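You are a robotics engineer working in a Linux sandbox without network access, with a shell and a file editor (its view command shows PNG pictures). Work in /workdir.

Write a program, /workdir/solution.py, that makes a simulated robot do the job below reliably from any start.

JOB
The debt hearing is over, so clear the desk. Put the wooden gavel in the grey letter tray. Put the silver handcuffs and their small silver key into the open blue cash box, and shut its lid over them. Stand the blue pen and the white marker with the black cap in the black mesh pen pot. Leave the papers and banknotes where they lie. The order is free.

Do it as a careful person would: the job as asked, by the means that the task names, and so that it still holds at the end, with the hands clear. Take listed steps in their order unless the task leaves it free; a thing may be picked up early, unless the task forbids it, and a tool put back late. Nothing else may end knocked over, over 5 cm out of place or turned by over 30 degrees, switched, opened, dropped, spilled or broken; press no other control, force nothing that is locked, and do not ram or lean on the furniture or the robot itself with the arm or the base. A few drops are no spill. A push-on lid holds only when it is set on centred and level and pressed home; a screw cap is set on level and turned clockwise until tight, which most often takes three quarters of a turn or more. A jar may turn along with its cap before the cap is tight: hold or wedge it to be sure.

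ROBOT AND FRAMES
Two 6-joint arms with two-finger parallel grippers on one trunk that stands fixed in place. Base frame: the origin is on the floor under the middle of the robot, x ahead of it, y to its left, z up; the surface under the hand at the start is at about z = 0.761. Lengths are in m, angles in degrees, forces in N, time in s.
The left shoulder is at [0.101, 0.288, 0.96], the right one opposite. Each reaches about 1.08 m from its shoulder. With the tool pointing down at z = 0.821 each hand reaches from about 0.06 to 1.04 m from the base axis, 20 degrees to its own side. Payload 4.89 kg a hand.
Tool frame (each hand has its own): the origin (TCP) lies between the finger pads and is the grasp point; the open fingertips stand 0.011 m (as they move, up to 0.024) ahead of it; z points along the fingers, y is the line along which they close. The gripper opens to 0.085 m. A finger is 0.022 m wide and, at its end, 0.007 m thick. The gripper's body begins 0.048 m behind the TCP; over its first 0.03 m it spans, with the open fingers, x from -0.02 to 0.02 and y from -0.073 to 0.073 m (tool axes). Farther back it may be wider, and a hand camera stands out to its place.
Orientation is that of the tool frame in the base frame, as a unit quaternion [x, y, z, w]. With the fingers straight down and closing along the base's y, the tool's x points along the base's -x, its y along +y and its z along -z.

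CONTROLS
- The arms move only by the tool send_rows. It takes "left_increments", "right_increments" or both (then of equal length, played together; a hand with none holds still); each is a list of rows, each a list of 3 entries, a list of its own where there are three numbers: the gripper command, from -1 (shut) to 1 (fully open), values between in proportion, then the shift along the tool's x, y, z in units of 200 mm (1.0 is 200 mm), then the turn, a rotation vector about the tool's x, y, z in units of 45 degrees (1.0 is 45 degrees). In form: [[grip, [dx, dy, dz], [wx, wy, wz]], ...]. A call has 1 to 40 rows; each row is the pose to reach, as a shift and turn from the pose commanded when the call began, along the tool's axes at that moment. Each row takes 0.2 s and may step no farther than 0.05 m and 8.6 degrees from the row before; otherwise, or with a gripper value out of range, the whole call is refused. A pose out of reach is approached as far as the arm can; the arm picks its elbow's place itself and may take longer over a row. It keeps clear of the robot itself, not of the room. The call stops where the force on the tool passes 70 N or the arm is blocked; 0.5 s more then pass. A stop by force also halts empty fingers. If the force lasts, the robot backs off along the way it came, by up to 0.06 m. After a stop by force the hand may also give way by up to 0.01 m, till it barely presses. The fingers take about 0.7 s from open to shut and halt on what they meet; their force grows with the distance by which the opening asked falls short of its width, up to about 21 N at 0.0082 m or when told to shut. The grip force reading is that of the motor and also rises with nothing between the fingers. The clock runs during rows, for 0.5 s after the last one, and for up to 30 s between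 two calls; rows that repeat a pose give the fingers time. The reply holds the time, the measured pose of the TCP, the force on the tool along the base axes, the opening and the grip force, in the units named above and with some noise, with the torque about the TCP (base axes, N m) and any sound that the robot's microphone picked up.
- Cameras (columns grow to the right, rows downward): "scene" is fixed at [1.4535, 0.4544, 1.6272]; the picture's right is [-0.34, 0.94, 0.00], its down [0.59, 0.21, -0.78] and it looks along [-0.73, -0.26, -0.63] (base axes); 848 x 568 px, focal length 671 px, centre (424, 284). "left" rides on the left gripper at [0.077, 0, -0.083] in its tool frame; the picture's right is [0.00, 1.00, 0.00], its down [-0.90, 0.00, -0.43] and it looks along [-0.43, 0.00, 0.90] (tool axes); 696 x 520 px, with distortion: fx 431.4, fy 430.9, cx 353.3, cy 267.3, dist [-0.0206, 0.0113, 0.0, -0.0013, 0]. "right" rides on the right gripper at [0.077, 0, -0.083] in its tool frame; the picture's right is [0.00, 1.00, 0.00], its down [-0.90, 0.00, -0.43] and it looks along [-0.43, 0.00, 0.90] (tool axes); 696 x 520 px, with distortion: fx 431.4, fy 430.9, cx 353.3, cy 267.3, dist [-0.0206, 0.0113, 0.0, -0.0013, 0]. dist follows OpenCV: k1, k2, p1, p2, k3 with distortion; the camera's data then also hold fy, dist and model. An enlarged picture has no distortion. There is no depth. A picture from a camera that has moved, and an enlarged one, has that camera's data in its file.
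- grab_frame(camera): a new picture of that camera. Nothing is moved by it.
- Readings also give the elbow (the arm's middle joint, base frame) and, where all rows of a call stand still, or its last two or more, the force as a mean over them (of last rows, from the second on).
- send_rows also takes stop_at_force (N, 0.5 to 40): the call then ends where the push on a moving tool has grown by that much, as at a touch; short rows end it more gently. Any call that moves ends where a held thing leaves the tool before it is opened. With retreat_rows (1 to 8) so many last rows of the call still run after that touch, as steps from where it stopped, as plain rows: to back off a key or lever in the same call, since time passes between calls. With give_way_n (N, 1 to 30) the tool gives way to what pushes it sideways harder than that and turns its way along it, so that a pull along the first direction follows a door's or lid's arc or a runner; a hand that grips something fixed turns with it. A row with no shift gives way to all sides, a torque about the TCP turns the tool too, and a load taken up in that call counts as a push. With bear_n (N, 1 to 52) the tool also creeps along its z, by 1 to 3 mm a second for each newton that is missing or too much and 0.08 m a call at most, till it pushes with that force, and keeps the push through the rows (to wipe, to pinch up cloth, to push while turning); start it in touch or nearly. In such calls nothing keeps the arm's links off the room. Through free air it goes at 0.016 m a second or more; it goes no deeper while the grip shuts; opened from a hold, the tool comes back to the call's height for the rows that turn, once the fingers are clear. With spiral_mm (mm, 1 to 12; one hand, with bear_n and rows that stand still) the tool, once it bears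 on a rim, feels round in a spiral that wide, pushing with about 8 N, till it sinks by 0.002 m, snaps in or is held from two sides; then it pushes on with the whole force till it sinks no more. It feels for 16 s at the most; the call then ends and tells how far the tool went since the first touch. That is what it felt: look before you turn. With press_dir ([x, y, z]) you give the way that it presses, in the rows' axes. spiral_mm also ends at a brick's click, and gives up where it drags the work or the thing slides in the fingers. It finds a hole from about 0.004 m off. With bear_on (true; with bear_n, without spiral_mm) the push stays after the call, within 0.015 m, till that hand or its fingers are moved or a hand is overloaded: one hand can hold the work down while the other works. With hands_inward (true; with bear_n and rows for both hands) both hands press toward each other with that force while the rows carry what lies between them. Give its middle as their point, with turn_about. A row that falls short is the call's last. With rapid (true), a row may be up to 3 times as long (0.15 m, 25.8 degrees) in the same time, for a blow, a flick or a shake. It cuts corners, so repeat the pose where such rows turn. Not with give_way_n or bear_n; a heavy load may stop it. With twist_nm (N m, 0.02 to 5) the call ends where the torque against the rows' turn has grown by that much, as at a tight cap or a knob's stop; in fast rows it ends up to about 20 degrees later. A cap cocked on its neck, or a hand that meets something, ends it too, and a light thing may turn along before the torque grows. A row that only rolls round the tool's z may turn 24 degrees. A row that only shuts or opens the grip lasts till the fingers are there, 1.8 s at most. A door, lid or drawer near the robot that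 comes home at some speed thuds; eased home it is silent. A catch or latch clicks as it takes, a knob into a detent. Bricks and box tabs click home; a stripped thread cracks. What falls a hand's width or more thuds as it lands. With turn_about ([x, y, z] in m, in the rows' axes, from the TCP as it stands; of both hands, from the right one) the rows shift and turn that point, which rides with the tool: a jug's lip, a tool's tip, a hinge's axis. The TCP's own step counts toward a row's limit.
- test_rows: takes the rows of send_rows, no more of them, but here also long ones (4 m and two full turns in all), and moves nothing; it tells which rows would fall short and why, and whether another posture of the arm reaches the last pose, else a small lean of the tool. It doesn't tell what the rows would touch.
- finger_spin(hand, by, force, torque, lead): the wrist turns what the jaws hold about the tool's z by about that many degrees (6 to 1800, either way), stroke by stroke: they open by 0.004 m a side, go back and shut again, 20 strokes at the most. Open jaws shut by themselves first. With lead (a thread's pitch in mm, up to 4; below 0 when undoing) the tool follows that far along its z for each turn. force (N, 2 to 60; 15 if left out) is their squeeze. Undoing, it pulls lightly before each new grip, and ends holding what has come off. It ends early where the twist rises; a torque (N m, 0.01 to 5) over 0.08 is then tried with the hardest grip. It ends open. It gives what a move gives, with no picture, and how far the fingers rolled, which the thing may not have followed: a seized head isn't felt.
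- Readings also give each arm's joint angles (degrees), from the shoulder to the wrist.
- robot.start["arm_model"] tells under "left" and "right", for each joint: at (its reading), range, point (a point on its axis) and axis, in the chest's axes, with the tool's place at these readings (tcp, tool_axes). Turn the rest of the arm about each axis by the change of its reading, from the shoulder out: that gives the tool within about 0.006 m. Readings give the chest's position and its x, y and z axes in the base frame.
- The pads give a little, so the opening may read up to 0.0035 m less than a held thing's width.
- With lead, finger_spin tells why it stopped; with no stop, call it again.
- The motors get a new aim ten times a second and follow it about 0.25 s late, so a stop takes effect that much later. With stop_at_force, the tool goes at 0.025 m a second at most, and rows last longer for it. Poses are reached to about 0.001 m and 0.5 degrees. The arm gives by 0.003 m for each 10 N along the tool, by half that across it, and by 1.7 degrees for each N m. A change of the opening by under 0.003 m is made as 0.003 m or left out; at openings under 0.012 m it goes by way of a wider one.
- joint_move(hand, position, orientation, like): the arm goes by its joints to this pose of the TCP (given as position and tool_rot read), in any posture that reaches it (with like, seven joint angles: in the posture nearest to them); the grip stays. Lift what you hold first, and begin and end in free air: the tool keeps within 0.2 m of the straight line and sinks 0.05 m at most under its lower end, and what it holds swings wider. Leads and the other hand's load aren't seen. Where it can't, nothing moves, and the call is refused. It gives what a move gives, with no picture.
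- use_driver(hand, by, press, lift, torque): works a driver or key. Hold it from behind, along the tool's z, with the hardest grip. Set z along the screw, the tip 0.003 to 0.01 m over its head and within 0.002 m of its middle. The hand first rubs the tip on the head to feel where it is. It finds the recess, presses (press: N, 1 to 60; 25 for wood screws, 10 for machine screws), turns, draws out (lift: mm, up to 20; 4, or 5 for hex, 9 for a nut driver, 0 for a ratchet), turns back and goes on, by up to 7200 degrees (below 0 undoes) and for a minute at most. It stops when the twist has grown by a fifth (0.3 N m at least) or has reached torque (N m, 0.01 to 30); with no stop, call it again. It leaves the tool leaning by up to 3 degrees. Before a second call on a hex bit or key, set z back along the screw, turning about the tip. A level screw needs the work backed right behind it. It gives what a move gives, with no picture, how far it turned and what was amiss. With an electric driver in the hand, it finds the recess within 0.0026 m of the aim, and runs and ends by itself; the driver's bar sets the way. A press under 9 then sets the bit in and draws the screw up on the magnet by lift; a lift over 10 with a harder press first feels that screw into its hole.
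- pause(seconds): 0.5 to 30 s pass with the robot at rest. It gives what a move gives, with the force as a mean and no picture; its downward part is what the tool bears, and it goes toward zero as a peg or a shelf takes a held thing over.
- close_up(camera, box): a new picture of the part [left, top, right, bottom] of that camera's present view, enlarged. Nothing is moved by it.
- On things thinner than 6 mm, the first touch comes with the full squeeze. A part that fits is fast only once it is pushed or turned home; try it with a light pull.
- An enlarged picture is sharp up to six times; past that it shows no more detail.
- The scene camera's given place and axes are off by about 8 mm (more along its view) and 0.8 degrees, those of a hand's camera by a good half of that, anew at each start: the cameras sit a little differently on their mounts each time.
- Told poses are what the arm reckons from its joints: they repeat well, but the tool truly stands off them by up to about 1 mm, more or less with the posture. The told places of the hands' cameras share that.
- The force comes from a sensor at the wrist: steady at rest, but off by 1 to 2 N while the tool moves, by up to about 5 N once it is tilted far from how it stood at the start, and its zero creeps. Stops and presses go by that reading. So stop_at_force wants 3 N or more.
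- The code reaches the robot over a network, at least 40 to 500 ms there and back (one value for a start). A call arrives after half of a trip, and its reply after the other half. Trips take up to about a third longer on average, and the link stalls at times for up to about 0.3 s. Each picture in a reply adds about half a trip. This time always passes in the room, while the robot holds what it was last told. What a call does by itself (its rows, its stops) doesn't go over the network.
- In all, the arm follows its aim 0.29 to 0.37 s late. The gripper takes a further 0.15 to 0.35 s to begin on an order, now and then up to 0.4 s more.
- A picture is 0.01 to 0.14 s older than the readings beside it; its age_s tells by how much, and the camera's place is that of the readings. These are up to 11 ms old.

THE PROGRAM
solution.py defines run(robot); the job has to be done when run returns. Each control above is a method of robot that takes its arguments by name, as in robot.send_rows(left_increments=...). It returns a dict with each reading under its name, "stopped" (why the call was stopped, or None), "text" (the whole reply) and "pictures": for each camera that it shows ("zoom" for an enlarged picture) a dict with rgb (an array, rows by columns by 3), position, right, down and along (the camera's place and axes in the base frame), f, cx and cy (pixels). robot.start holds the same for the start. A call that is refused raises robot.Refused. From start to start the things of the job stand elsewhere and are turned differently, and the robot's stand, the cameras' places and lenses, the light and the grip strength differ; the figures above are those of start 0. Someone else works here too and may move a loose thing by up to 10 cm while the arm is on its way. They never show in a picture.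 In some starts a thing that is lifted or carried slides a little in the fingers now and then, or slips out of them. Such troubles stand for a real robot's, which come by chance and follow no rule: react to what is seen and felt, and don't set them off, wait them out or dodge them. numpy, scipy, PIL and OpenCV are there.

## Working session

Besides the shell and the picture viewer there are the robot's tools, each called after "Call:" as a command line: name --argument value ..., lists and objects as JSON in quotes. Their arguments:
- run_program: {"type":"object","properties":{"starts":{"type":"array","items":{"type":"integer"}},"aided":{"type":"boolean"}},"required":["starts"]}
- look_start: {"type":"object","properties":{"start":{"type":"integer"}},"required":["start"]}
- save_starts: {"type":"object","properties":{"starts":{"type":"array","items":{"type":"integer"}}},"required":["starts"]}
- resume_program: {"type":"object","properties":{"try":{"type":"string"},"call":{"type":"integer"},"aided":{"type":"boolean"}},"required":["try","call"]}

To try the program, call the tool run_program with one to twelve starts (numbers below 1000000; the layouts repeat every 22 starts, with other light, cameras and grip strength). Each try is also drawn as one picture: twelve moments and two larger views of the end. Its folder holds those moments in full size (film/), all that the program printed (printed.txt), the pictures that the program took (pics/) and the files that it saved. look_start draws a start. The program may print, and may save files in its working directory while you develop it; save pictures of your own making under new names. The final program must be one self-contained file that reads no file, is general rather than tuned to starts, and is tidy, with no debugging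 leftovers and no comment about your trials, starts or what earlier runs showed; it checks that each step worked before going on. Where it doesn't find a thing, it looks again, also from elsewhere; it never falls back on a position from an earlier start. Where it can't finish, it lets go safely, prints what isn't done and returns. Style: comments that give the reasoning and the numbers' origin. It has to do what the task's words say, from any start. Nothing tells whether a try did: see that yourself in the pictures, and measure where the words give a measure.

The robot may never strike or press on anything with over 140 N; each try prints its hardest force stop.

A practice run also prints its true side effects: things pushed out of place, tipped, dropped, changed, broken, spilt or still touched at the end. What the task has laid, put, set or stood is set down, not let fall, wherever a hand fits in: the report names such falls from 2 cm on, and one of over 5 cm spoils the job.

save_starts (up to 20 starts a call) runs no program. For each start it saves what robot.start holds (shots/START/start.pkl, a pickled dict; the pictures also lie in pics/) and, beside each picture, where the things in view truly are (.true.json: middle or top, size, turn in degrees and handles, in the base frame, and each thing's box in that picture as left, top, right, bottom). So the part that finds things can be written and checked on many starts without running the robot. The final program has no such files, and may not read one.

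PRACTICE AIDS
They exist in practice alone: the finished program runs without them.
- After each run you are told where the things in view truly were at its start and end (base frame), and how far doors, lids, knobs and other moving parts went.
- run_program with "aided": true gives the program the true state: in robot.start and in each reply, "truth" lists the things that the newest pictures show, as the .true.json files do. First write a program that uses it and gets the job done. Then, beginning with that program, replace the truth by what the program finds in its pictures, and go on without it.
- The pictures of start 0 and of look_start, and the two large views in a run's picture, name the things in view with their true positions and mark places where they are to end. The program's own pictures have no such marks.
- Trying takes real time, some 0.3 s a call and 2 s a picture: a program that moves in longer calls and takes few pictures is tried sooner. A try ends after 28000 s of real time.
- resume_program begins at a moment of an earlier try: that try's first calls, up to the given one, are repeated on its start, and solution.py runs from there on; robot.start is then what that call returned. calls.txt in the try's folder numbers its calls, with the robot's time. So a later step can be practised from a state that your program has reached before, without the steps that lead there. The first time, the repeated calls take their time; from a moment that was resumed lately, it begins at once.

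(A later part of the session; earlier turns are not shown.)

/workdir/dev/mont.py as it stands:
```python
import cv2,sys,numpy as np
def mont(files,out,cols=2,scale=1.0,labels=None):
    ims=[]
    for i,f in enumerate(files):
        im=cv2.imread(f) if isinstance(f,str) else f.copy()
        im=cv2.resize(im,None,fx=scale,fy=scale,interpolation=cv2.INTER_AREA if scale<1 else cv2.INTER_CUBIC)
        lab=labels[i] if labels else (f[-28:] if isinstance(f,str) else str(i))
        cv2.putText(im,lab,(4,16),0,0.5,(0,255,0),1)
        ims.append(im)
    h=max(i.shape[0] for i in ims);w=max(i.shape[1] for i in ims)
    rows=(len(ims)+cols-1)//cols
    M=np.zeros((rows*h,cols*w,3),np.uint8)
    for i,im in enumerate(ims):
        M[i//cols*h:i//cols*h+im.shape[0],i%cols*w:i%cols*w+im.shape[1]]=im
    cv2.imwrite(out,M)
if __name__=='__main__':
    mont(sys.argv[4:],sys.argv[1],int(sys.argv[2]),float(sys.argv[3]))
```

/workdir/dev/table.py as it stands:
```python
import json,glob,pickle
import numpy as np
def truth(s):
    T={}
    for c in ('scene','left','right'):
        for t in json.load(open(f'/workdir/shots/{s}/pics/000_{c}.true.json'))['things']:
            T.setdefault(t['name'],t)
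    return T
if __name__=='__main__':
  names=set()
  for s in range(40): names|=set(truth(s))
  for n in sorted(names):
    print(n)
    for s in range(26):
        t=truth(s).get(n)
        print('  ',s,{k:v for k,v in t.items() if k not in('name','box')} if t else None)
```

Call:
run_program --starts '[4016,4017,4018,4019,4020,4021,4022,4023,4024,4025]'

```text
start 4016: the program ran to its end; ended at 489 s after 244 calls; force stops 0; side effects: none; picture: runs/028_start4016/film.png
truly, at the start (base frame, m): gavel middle [0.996, -0.125, 0.784], turned -114.0 degrees; tray top [0.483, -0.586, 0.764], turned 144.0 degrees; handcuffs middle [0.886, -0.043, 0.764], turned -91.0 degrees; cash box middle [0.566, 0.367, 0.786], turned -105.0 degrees; handcuff key middle [0.524, 0.102, 0.762], turned -28.0 degrees; cash box lid middle [0.691, 0.333, 0.894], turned to 105.0 degrees (shut 0.0, open 105.0); pen middle [0.793, -0.459, 0.765], turned -18.0 degrees; pen pot middle [0.575, -0.164, 0.809], turned -89.0 degrees; marker pen middle [0.87, -0.325, 0.769], turned 3.0 degrees
truly, at the end (base frame, m): gavel middle [0.478, -0.586, 0.788], turned 26.0 degrees; tray top [0.483, -0.586, 0.764], turned 144.0 degrees; handcuffs middle [0.56, 0.401, 0.773], turned 81.0 degrees; cash box middle [0.566, 0.367, 0.786], turned -105.0 degrees; handcuff key middle [0.526, 0.301, 0.766], turned -105.0 degrees; cash box lid middle [0.564, 0.368, 0.836], turned to -0.0 degrees (shut 0.0, open 105.0); pen middle [0.572, -0.168, 0.832], turned 59.0 degrees; pen pot middle [0.574, -0.165, 0.809], turned -89.0 degrees; marker pen middle [0.566, -0.182, 0.83], turned 61.0 degrees
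truly, parts that move: cash box lid turns from 0 (shut) to 105 (open) degrees: 105 at the start, -0 to 105 on the way, -0 at the end; chain link turns from 0 (shut) to 100 (open) degrees: -2 at the start, -2 to -2 on the way, -2 at the end; chain link turns from 0 (shut) to 100 (open) degrees: 1.8 at the start, 1.8 to 1.9 on the way, 1.9 at the end; chain link turns from 0 (shut) to 100 (open) degrees: 2.7 at the start, 2.7 to 2.7 on the way, 2.7 at the end; chain swivel turns from 0 (shut) to 100 (open) degrees: 2.2 at the start, 2.2 to 2.2 on the way, 2.2 at the end; right cuff turns from 0 (shut) to 180 (open) degrees: -1 at the start, -1 to 197.9 on the way, 197.9 at the end; right cuff bow turns from 0 (shut) to 110 (open) degrees: 0 at the start, 0 to 0 on the way, -0 at the end; chain link turns from 0 (shut) to 100 (open) degrees: 2.7 at the start, 1.8 to 99.6 on the way, 99.6 at the end
The desk is cleared.

start 4017: the program ran to its end; ended at 517 s after 259 calls; force stops 0; side effects: none; picture: runs/028_start4017/film.png
truly, at the start (base frame, m): gavel middle [1.036, 0.076, 0.785], turned -111.0 degrees; tray top [0.589, -0.4, 0.765], turned 173.0 degrees; handcuffs middle [0.923, 0.153, 0.765], turned -89.0 degrees; cash box middle [0.509, 0.575, 0.787], turned 45.0 degrees; handcuff key middle [0.509, 0.034, 0.763], turned 57.0 degrees; cash box lid middle [0.416, 0.667, 0.895], turned to 105.0 degrees (shut 0.0, open 105.0); pen middle [0.856, -0.251, 0.766], turned -27.0 degrees; pen pot middle [0.625, 0.254, 0.81], turned 22.0 degrees; marker pen middle [0.813, -0.168, 0.77], turned -15.0 degrees
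truly, at the end (base frame, m): gavel middle [0.588, -0.404, 0.789], turned -122.0 degrees; tray top [0.589, -0.4, 0.765], turned 173.0 degrees; cash box middle [0.509, 0.575, 0.787], turned 45.0 degrees; cash box lid middle [0.51, 0.574, 0.837], turned to -0.0 degrees (shut 0.0, open 105.0); pen middle [0.635, 0.246, 0.824], turned 86.0 degrees; pen pot middle [0.623, 0.253, 0.81], turned 22.0 degrees; marker pen middle [0.612, 0.244, 0.829], turned 9.0 degrees
truly, parts that move: cash box lid turns from 0 (shut) to 105 (open) degrees: 105 at the start, -0 to 105 on the way, -0 at the end; chain link turns from 0 (shut) to 100 (open) degrees: 1.8 at the start, -72.8 to 2.7 on the way, -72.8 at the end; right cuff turns from 0 (shut) to 180 (open) degrees: -1 at the start, -1 to 139.1 on the way, 137.6 at the end; left cuff bow turns from 0 (shut) to 110 (open) degrees: 0 at the start, 0 to 0 on the way, 0 at the end; right cuff bow turns from 0 (shut) to 110 (open) degrees: 0 at the start, 0 to 0 on the way, -0 at the end; chain link turns from 0 (shut) to 100 (open) degrees: 2.7 at the start, 2.7 to 2.8 on the way, 2.8 at the end; chain link turns from 0 (shut) to 100 (open) degrees: -2 at the start, -2 to -2 on the way, -2 at the end; chain link turns from 0 (shut) to 100 (open) degrees: 1.8 at the start, 1.8 to 1.9 on the way, 1.9 at the end
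gavel: things are no longer where they were seen
The desk is cleared.

start 4018: the program ran to its end; ended at 518 s after 238 calls; force stops 0; side effects: none; picture: runs/028_start4018/film.png
truly, at the start (base frame, m): gavel middle [0.941, -0.082, 0.778], turned -117.0 degrees; tray top [0.402, -0.386, 0.758], turned 62.0 degrees; handcuffs middle [0.836, 0.005, 0.759], turned -94.0 degrees; cash box middle [0.45, 0.419, 0.78], turned 27.0 degrees; handcuff key middle [0.255, 0.086, 0.756], turned 36.0 degrees; cash box lid middle [0.391, 0.535, 0.888], turned to 105.0 degrees (shut 0.0, open 105.0); pen middle [0.716, -0.417, 0.759], turned 5.0 degrees; pen pot middle [0.444, -0.101, 0.803], turned 66.0 degrees; marker pen middle [0.691, -0.3, 0.763], turned 144.0 degrees; highlighter middle [0.785, 0.257, 0.763], turned -19.0 degrees
truly, at the end (base frame, m): gavel middle [0.406, -0.384, 0.782], turned 0.0 degrees; tray top [0.402, -0.386, 0.758], turned 62.0 degrees; cash box middle [0.45, 0.419, 0.78], turned 27.0 degrees; cash box lid middle [0.451, 0.417, 0.83], turned to -0.0 degrees (shut 0.0, open 105.0); pen middle [0.445, -0.113, 0.817], turned -87.0 degrees; pen pot middle [0.442, -0.107, 0.803], turned 60.0 degrees; marker pen middle [0.431, -0.121, 0.824], turned -140.0 degrees
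truly, parts that move: cash box lid turns from 0 (shut) to 105 (open) degrees: 105 at the start, -0 to 105 on the way, -0 at the end; left release lever slides from 0 (shut) to 3 (open) mm: -0 at the start, -0 to -0 on the way, -0 at the end; chain swivel turns from 0 (shut) to 100 (open) degrees: 2.2 at the start, 2.2 to 56.9 on the way, 56.9 at the end; chain link turns from 0 (shut) to 100 (open) degrees: 1.8 at the start, 1.8 to 1.8 on the way, 1.8 at the end; chain link turns from 0 (shut) to 100 (open) degrees: -2 at the start, -2 to -2 on the way, -2 at the end; right cuff turns from 0 (shut) to 180 (open) degrees: -1 at the start, -1 to 188.7 on the way, 188.5 at the end; chain link turns from 0 (shut) to 100 (open) degrees: 2.7 at the start, 2.7 to 2.7 on the way, 2.7 at the end; right cuff bow turns from 0 (shut) to 110 (open) degrees: 0 at the start, 0 to 0 on the way, -0 at the end
The desk is cleared.

start 4019: the program ran to its end; ended at 448 s after 236 calls; force stops 0; side effects: none; picture: runs/028_start4019/film.png
truly, at the start (base frame, m): gavel middle [0.97, -0.215, 0.793], turned -119.0 degrees; tray top [0.313, -0.591, 0.772], turned -10.0 degrees; handcuffs middle [0.868, -0.124, 0.773], turned -96.0 degrees; cash box middle [0.461, 0.074, 0.795], turned 156.0 degrees; handcuff key middle [0.631, -0.221, 0.77], turned 54.0 degrees; cash box lid middle [0.407, -0.044, 0.903], turned to 105.0 degrees (shut 0.0, open 105.0); pen middle [0.647, -0.72, 0.773], turned -95.0 degrees; pen pot middle [0.467, -0.287, 0.817], turned 168.0 degrees; marker pen middle [0.698, -0.506, 0.778], turned 156.0 degrees; letter tray middle [0.313, -0.591, 0.801], turned -10.0 degrees
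truly, at the end (base frame, m): gavel middle [0.318, -0.587, 0.796], turned 52.0 degrees; tray top [0.313, -0.591, 0.773], turned -10.0 degrees; cash box middle [0.461, 0.074, 0.795], turned 156.0 degrees; cash box lid middle [0.462, 0.076, 0.845], turned to -0.0 degrees (shut 0.0, open 105.0); pen middle [0.475, -0.282, 0.832], turned 94.0 degrees; pen pot middle [0.467, -0.288, 0.817], turned 167.0 degrees; marker pen middle [0.455, -0.295, 0.836], turned -127.0 degrees
truly, parts that move: cash box lid turns from 0 (shut) to 105 (open) degrees: 105 at the start, -0 to 105 on the way, -0 at the end; chain swivel turns from 0 (shut) to 180 (open) degrees: -5.5 at the start, -5.5 to -5.5 on the way, -5.5 at the end; chain link turns from 0 (shut) to 100 (open) degrees: 2.7 at the start, 2.7 to 2.8 on the way, 2.8 at the end; chain link turns from 0 (shut) to 100 (open) degrees: -2 at the start, -2 to -2 on the way, -2 at the end; chain link turns from 0 (shut) to 100 (open) degrees: 1.8 at the start, 1.8 to 1.8 on the way, 1.8 at the end; left cuff bow turns from 0 (shut) to 110 (open) degrees: 0 at the start, 0 to 0 on the way, 0 at the end; right release lever slides from 0 (shut) to 3 (open) mm: -0 at the start, -0 to -0 on the way, -0 at the end; chain swivel turns from 0 (shut) to 100 (open) degrees: 2.2 at the start, 2.2 to 2.2 on the way, 2.2 at the end
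The desk is cleared.

start 4020: the program ran to its end; ended at 541 s after 272 calls; force stops 0; side effects: none; picture: runs/028_start4020/film.png
truly, at the start (base frame, m): gavel middle [0.931, -0.205, 0.779], turned -117.0 degrees; tray top [0.453, -0.653, 0.759], turned 150.0 degrees; handcuffs middle [0.826, -0.117, 0.76], turned -94.0 degrees; cash box middle [0.403, 0.317, 0.782], turned 16.0 degrees; handcuff key middle [0.415, -0.044, 0.757], turned 174.0 degrees; cash box lid middle [0.368, 0.442, 0.889], turned to 105.0 degrees (shut 0.0, open 105.0); pen middle [0.731, -0.506, 0.76], turned 34.0 degrees; pen pot middle [0.314, -0.134, 0.804], turned 151.0 degrees; marker pen middle [0.764, -0.414, 0.764], turned -17.0 degrees; highlighter middle [0.777, 0.135, 0.764], turned -19.0 degrees
truly, at the end (base frame, m): gavel middle [0.45, -0.652, 0.783], turned -147.0 degrees; tray top [0.453, -0.653, 0.759], turned 150.0 degrees; cash box middle [0.403, 0.317, 0.782], turned 16.0 degrees; cash box lid middle [0.403, 0.315, 0.832], turned to -0.0 degrees (shut 0.0, open 105.0); pen middle [0.316, -0.131, 0.818], turned 159.0 degrees; pen pot middle [0.312, -0.132, 0.804], turned 152.0 degrees; marker pen middle [0.322, -0.146, 0.826], turned 96.0 degrees
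truly, parts that move: cash box lid turns from 0 (shut) to 105 (open) degrees: 105 at the start, -0 to 105 on the way, -0 at the end; chain swivel turns from 0 (shut) to 180 (open) degrees: -5.5 at the start, -137.5 to -5.4 on the way, -137.5 at the end; chain link turns from 0 (shut) to 100 (open) degrees: 2.7 at the start, 2.7 to 2.7 on the way, 2.7 at the end; left cuff bow turns from 0 (shut) to 110 (open) degrees: 0 at the start, 0 to 0 on the way, 0 at the end; chain link turns from 0 (shut) to 100 (open) degrees: -2 at the start, -2 to -2 on the way, -2 at the end; chain link turns from 0 (shut) to 100 (open) degrees: 1.8 at the start, 1.8 to 1.8 on the way, 1.8 at the end; right release lever slides from 0 (shut) to 3 (open) mm: -0 at the start, -0 to -0 on the way, -0 at the end; left release lever slides from 0 (shut) to 3 (open) mm: -0 at the start, -0 to -0 on the way, -0 at the end
marker: stopped in row 33 (right hand): the held thing left the tool; the commanded pose is now the measured one
pen: stopped in row 28 (right hand): the held thing left the tool; the commanded pose is now the measured one
The desk is cleared.

start 4021: the program ran to its end; ended at 611 s after 262 calls; force stops 0; side effects: none; picture: runs/028_start4021/film.png
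truly, at the start (base frame, m): gavel middle [0.93, -0.062, 0.79], turned -116.0 degrees; tray top [0.428, -0.479, 0.769], turned 12.0 degrees; handcuffs middle [0.824, 0.024, 0.77], turned -93.0 degrees; cash box middle [0.486, 0.437, 0.792], turned -151.0 degrees; cash box lid middle [0.549, 0.324, 0.9], turned to 105.0 degrees (shut 0.0, open 105.0); pen middle [0.833, -0.4, 0.77], turned -4.0 degrees; pen pot middle [0.448, -0.035, 0.814], turned 147.0 degrees; marker pen middle [0.717, -0.29, 0.775], turned -176.0 degrees; highlighter middle [0.771, 0.275, 0.774], turned -18.0 degrees
truly, at the end (base frame, m): gavel middle [0.429, -0.472, 0.793], turned 74.0 degrees; tray top [0.428, -0.479, 0.77], turned 12.0 degrees; cash box middle [0.486, 0.438, 0.792], turned -151.0 degrees; cash box lid middle [0.485, 0.44, 0.842], turned to -0.0 degrees (shut 0.0, open 105.0); pen middle [0.442, -0.033, 0.828], turned 1.0 degrees; pen pot middle [0.448, -0.035, 0.814], turned 147.0 degrees; marker pen middle [0.455, -0.048, 0.834], turned -6.0 degrees
truly, parts that move: cash box lid turns from 0 (shut) to 105 (open) degrees: 105 at the start, -0 to 105 on the way, -0 at the end; left cuff bow turns from 0 (shut) to 110 (open) degrees: 0 at the start, 0 to 0 on the way, 0 at the end; left release lever slides from 0 (shut) to 3 (open) mm: -0 at the start, -0 to -0 on the way, -0 at the end; chain swivel turns from 0 (shut) to 100 (open) degrees: 2.2 at the start, -30.9 to 2.2 on the way, -30.9 at the end; chain link turns from 0 (shut) to 100 (open) degrees: 1.8 at the start, 1.8 to 1.9 on the way, 1.9 at the end; chain link turns from 0 (shut) to 100 (open) degrees: -2 at the start, -2 to -2 on the way, -2 at the end; right cuff turns from 0 (shut) to 180 (open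) degrees: -1 at the start, -1 to 100.7 on the way, 17.2 at the end; right cuff bow turns from 0 (shut) to 110 (open) degrees: 0 at the start, 0 to 0 on the way, 0 at the end
marker: things are no longer where they were seen
The desk is cleared.

start 4022: the program ran to its end; ended at 534 s after 242 calls; force stops 0; side effects: none; picture: runs/028_start4022/film.png
truly, at the start (base frame, m): gavel middle [0.931, -0.126, 0.787], turned -115.0 degrees; tray top [0.413, -0.572, 0.767], turned 31.0 degrees; handcuffs middle [0.823, -0.042, 0.768], turned -92.0 degrees; cash box middle [0.418, 0.227, 0.79], turned -167.0 degrees; handcuff key middle [0.487, -0.242, 0.765], turned -167.0 degrees; cash box lid middle [0.447, 0.101, 0.897], turned to 105.0 degrees (shut 0.0, open 105.0); pen middle [0.755, -0.385, 0.768], turned -175.0 degrees; pen pot middle [0.454, -0.127, 0.812], turned -143.0 degrees; marker pen middle [0.86, -0.324, 0.772], turned 164.0 degrees; letter tray middle [0.413, -0.572, 0.796], turned 31.0 degrees; highlighter middle [0.764, 0.208, 0.772], turned -17.0 degrees
truly, at the end (base frame, m): gavel middle [0.418, -0.569, 0.791], turned 95.0 degrees; tray top [0.413, -0.572, 0.767], turned 31.0 degrees; cash box middle [0.418, 0.227, 0.79], turned -167.0 degrees; cash box lid middle [0.417, 0.23, 0.84], turned to -0.0 degrees (shut 0.0, open 105.0); pen middle [0.45, -0.137, 0.835], turned -92.0 degrees; pen pot middle [0.455, -0.131, 0.812], turned -143.0 degrees; marker pen middle [0.459, -0.147, 0.833], turned -98.0 degrees
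truly, parts that move: cash box lid turns from 0 (shut) to 105 (open) degrees: 105 at the start, -0 to 105 on the way, -0 at the end; chain link turns from 0 (shut) to 100 (open) degrees: -2 at the start, -2 to -2 on the way, -2 at the end; chain link turns from 0 (shut) to 100 (open) degrees: 1.8 at the start, 1.8 to 1.9 on the way, 1.9 at the end; chain link turns from 0 (shut) to 100 (open) degrees: 2.7 at the start, 2.7 to 2.8 on the way, 2.8 at the end; chain swivel turns from 0 (shut) to 100 (open) degrees: 2.2 at the start, 2.2 to 2.2 on the way, 2.2 at the end; right release lever slides from 0 (shut) to 3 (open) mm: -0 at the start, -0 to -0 on the way, -0 at the end; chain swivel turns from 0 (shut) to 180 (open) degrees: -5.5 at the start, -5.5 to -5.5 on the way, -5.5 at the end; right cuff turns from 0 (shut) to 180 (open) degrees: -1 at the start, -1 to 29.2 on the way, 29 at the end
The desk is cleared.

start 4023: the program ran to its end; ended at 501 s after 240 calls; force stops 0; side effects: none; picture: runs/028_start4023/film.png
truly, at the start (base frame, m): gavel middle [0.944, 0.059, 0.775], turned -112.0 degrees; tray top [0.434, -0.283, 0.755], turned -64.0 degrees; handcuffs middle [0.831, 0.138, 0.756], turned -89.0 degrees; cash box middle [0.491, 0.268, 0.778], turned -51.0 degrees; handcuff key middle [0.245, 0.056, 0.753], turned 148.0 degrees; cash box lid middle [0.592, 0.35, 0.885], turned to 105.0 degrees (shut 0.0, open 105.0); pen middle [0.8, -0.3, 0.756], turned 7.0 degrees; pen pot middle [0.332, 0.037, 0.8], turned -8.0 degrees; marker pen middle [0.736, -0.248, 0.76], turned 9.0 degrees; letter tray middle [0.434, -0.283, 0.784], turned -64.0 degrees; highlighter middle [0.76, 0.384, 0.76], turned -14.0 degrees
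truly, at the end (base frame, m): gavel middle [0.433, -0.284, 0.779], turned -126.0 degrees; cash box middle [0.491, 0.268, 0.778], turned -51.0 degrees; cash box lid middle [0.489, 0.267, 0.828], turned to -0.0 degrees (shut 0.0, open 105.0); pen middle [0.341, 0.028, 0.814], turned -19.0 degrees; pen pot middle [0.337, 0.038, 0.8], turned -9.0 degrees; marker pen middle [0.354, 0.041, 0.822], turned 6.0 degrees
truly, parts that move: cash box lid turns from 0 (shut) to 105 (open) degrees: 105 at the start, -0 to 105 on the way, -0 at the end; chain swivel turns from 0 (shut) to 180 (open) degrees: -5.5 at the start, -5.5 to -5.5 on the way, -5.5 at the end; chain link turns from 0 (shut) to 100 (open) degrees: 2.7 at the start, 2.7 to 2.7 on the way, 2.7 at the end; chain link turns from 0 (shut) to 100 (open) degrees: -2 at the start, -2 to -2 on the way, -2 at the end; chain link turns from 0 (shut) to 100 (open) degrees: 1.8 at the start, 1.8 to 1.8 on the way, 1.8 at the end; left cuff bow turns from 0 (shut) to 110 (open) degrees: 0 at the start, 0 to 0 on the way, 0 at the end; chain swivel turns from 0 (shut) to 100 (open) degrees: 2.2 at the start, 2.2 to 2.2 on the way, 2.2 at the end; right cuff turns from 0 (shut) to 180 (open) degrees: -1 at the start, -5.8 to 121 on the way, -5.8 at the end
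The desk is cleared.

start 4024: the program ran to its end; ended at 683 s after 339 calls; force stops 0; side effects: none; picture: runs/028_start4024/film.png
truly, at the start (base frame, m): gavel middle [0.955, 0.026, 0.78], turned -109.0 degrees; tray top [0.467, -0.289, 0.76], turned -90.0 degrees; handcuffs middle [0.839, 0.099, 0.761], turned -86.0 degrees; cash box middle [0.344, 0.337, 0.783], turned -172.0 degrees; handcuff key middle [0.544, 0.077, 0.758], turned -120.0 degrees; cash box lid middle [0.362, 0.208, 0.89], turned to 105.0 degrees (shut 0.0, open 105.0); pen middle [0.798, -0.345, 0.761], turned 6.0 degrees; pen pot middle [0.428, 0.042, 0.805], turned 35.0 degrees; marker pen middle [0.77, -0.219, 0.765], turned 27.0 degrees; letter tray middle [0.467, -0.289, 0.789], turned -90.0 degrees
truly, at the end (base frame, m): gavel middle [0.471, -0.288, 0.784], turned -28.0 degrees; tray top [0.467, -0.289, 0.76], turned -90.0 degrees; cash box middle [0.344, 0.337, 0.783], turned -172.0 degrees; cash box lid middle [0.344, 0.339, 0.833], turned to -0.0 degrees (shut 0.0, open 105.0); pen middle [0.437, 0.037, 0.82], turned -69.0 degrees; pen pot middle [0.428, 0.04, 0.805], turned 35.0 degrees; marker pen middle [0.428, 0.02, 0.826], turned 101.0 degrees
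truly, parts that move: cash box lid turns from 0 (shut) to 105 (open) degrees: 105 at the start, -0 to 105 on the way, -0 at the end; chain swivel turns from 0 (shut) to 180 (open) degrees: -5.5 at the start, -81.4 to -5.5 on the way, -36.8 at the end; chain link turns from 0 (shut) to 100 (open) degrees: 2.7 at the start, 2.7 to 2.7 on the way, 2.7 at the end; left cuff bow turns from 0 (shut) to 110 (open) degrees: 0 at the start, 0 to 0 on the way, 0 at the end; chain link turns from 0 (shut) to 100 (open) degrees: -2 at the start, -2 to -2 on the way, -2 at the end; left release lever slides from 0 (shut) to 3 (open) mm: -0 at the start, -0 to -0 on the way, -0 at the end; chain swivel turns from 0 (shut) to 100 (open) degrees: 2.2 at the start, 2.2 to 25.4 on the way, 25.4 at the end; chain link turns from 0 (shut) to 100 (open) degrees: 1.8 at the start, 1.8 to 1.9 on the way, 1.9 at the end
gavel: things are no longer where they were seen
marker: stopped in row 20 (right hand): the held thing left the tool; the commanded pose is now the measured one
pen: the fingers stand 0.0000 m apart, so they do not hold it properly
The desk is cleared.

start 4025: the program ran to its end; ended at 593 s after 286 calls; force stops 0; side effects: none; picture: runs/028_start4025/film.png
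truly, at the start (base frame, m): gavel middle [0.974, 0.0, 0.794], turned -111.0 degrees; tray top [0.487, -0.392, 0.774], turned -103.0 degrees; handcuffs middle [0.861, 0.077, 0.775], turned -88.0 degrees; cash box middle [0.423, 0.505, 0.796], turned -158.0 degrees; handcuff key middle [0.515, 0.061, 0.772], turned 124.0 degrees; cash box lid middle [0.471, 0.384, 0.904], turned to 105.0 degrees (shut 0.0, open 105.0); pen middle [0.872, -0.269, 0.775], turned -100.0 degrees; pen pot middle [0.412, -0.13, 0.819], turned -95.0 degrees; marker pen middle [0.749, -0.246, 0.779], turned -48.0 degrees; highlighter middle [0.786, 0.323, 0.778], turned -13.0 degrees; calculator middle [0.833, 0.434, 0.78], turned -96.0 degrees; ruler middle [0.692, 0.63, 0.771], turned -87.0 degrees
truly, at the end (base frame, m): gavel middle [0.485, -0.392, 0.798], turned 153.0 degrees; tray top [0.487, -0.392, 0.774], turned -103.0 degrees; cash box middle [0.423, 0.505, 0.796], turned -158.0 degrees; cash box lid middle [0.422, 0.507, 0.846], turned to -0.0 degrees (shut 0.0, open 105.0); pen middle [0.411, -0.137, 0.832], turned -99.0 degrees; pen pot middle [0.416, -0.132, 0.819], turned -95.0 degrees; marker pen middle [0.429, -0.146, 0.84], turned -17.0 degrees
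truly, parts that move: cash box lid turns from 0 (shut) to 105 (open) degrees: 105 at the start, -0 to 105 on the way, -0 at the end; chain link turns from 0 (shut) to 100 (open) degrees: 2.7 at the start, 2.7 to 2.7 on the way, 2.7 at the end; left cuff bow turns from 0 (shut) to 110 (open) degrees: 0 at the start, 0 to 0 on the way, 0 at the end; chain link turns from 0 (shut) to 100 (open) degrees: -2 at the start, -2 to -2 on the way, -2 at the end; left release lever slides from 0 (shut) to 3 (open) mm: -0 at the start, -0 to -0 on the way, -0 at the end; chain swivel turns from 0 (shut) to 180 (open) degrees: -5.5 at the start, -64 to -5.5 on the way, -64 at the end; chain link turns from 0 (shut) to 100 (open) degrees: 2.7 at the start, 2.7 to 2.7 on the way, 2.7 at the end; right cuff turns from 0 (shut) to 180 (open) degrees: -1 at the start, -1 to 108.8 on the way, 66 at the end
marker: stopped in row 11 (right hand): the held thing left the tool; the commanded pose is now the measured one
The desk is cleared.
```

```bash
cd /workdir/dev; python t_check3.py '028_*'; ls ../runs/028_start4016/film | tail -4; python mont.py m2.png 4 0.45 $(for d in ../runs/028_*; do ls $d/film/*.png | tail -1; done); cmp ../solution.py old/v3.py && cmp ../solution.py ../runs/028_start4025/solution.py && echo same
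```

```text
08_306s.png
09_368s.png
10_432s.png
11_489s.png
same
```

View /workdir/dev/m1.png

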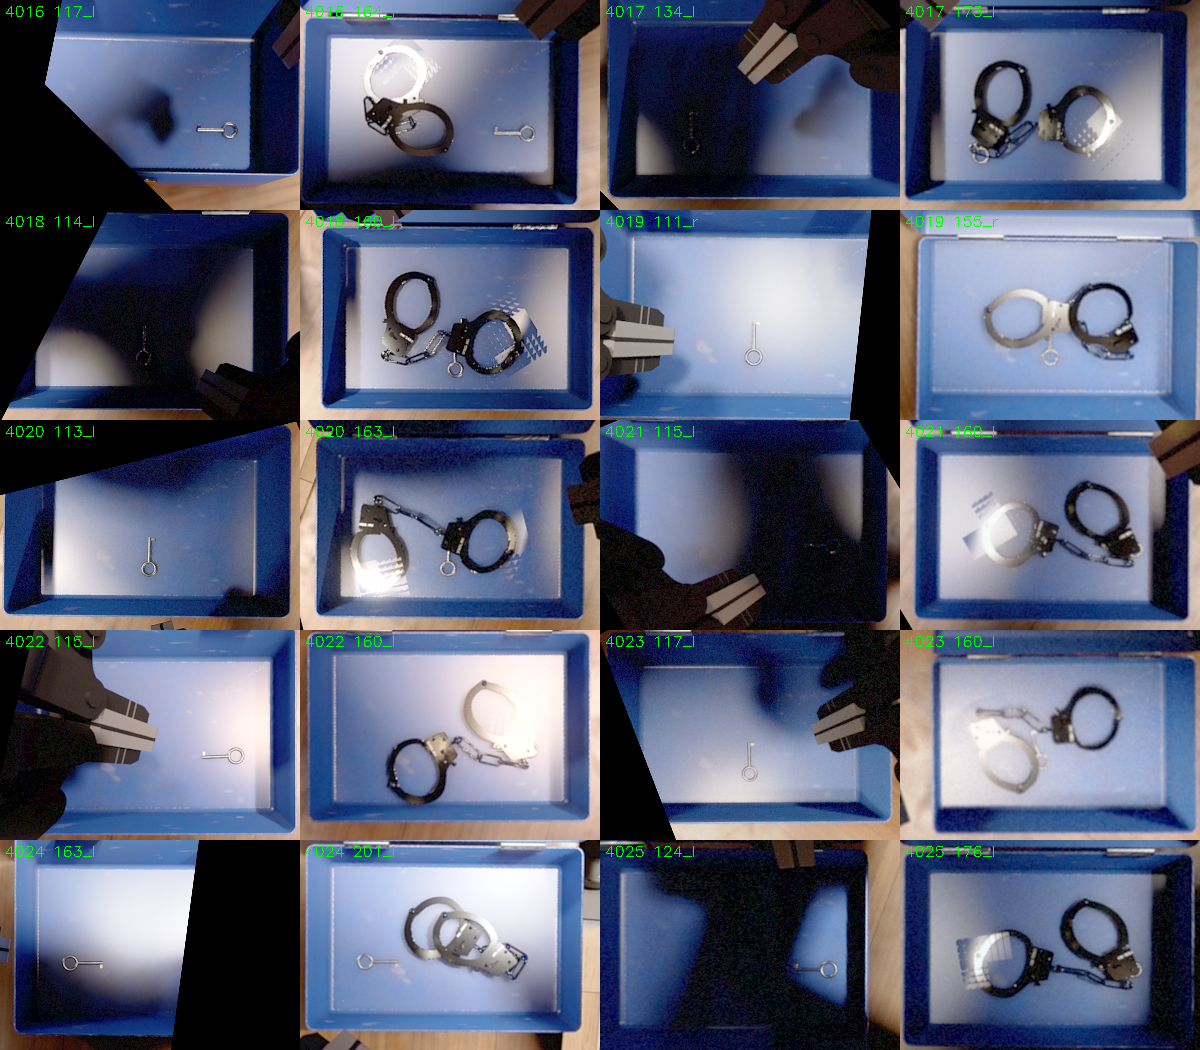

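View /workdir/dev/m2.png

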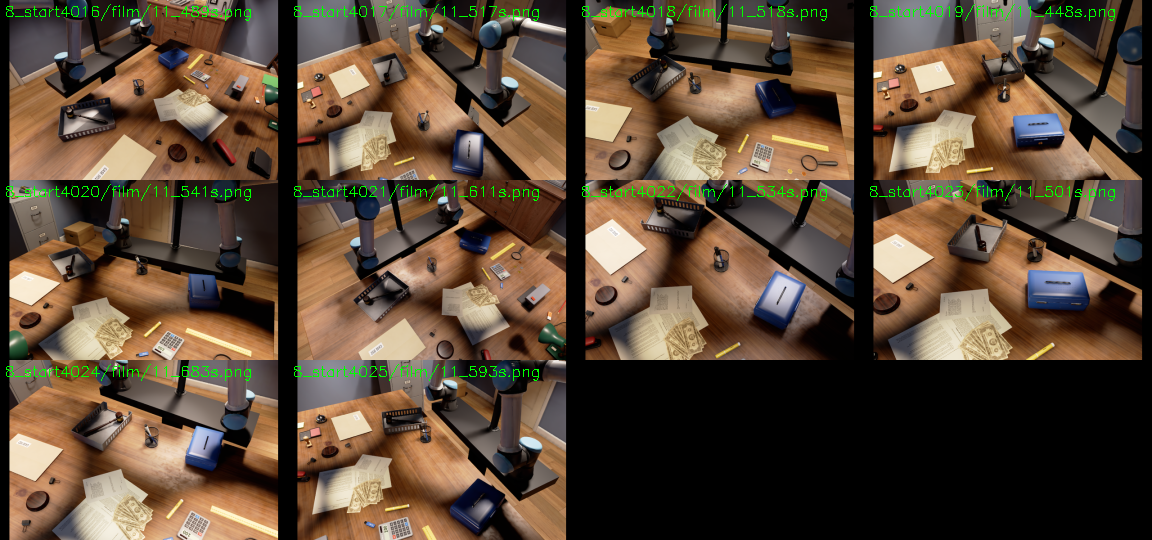

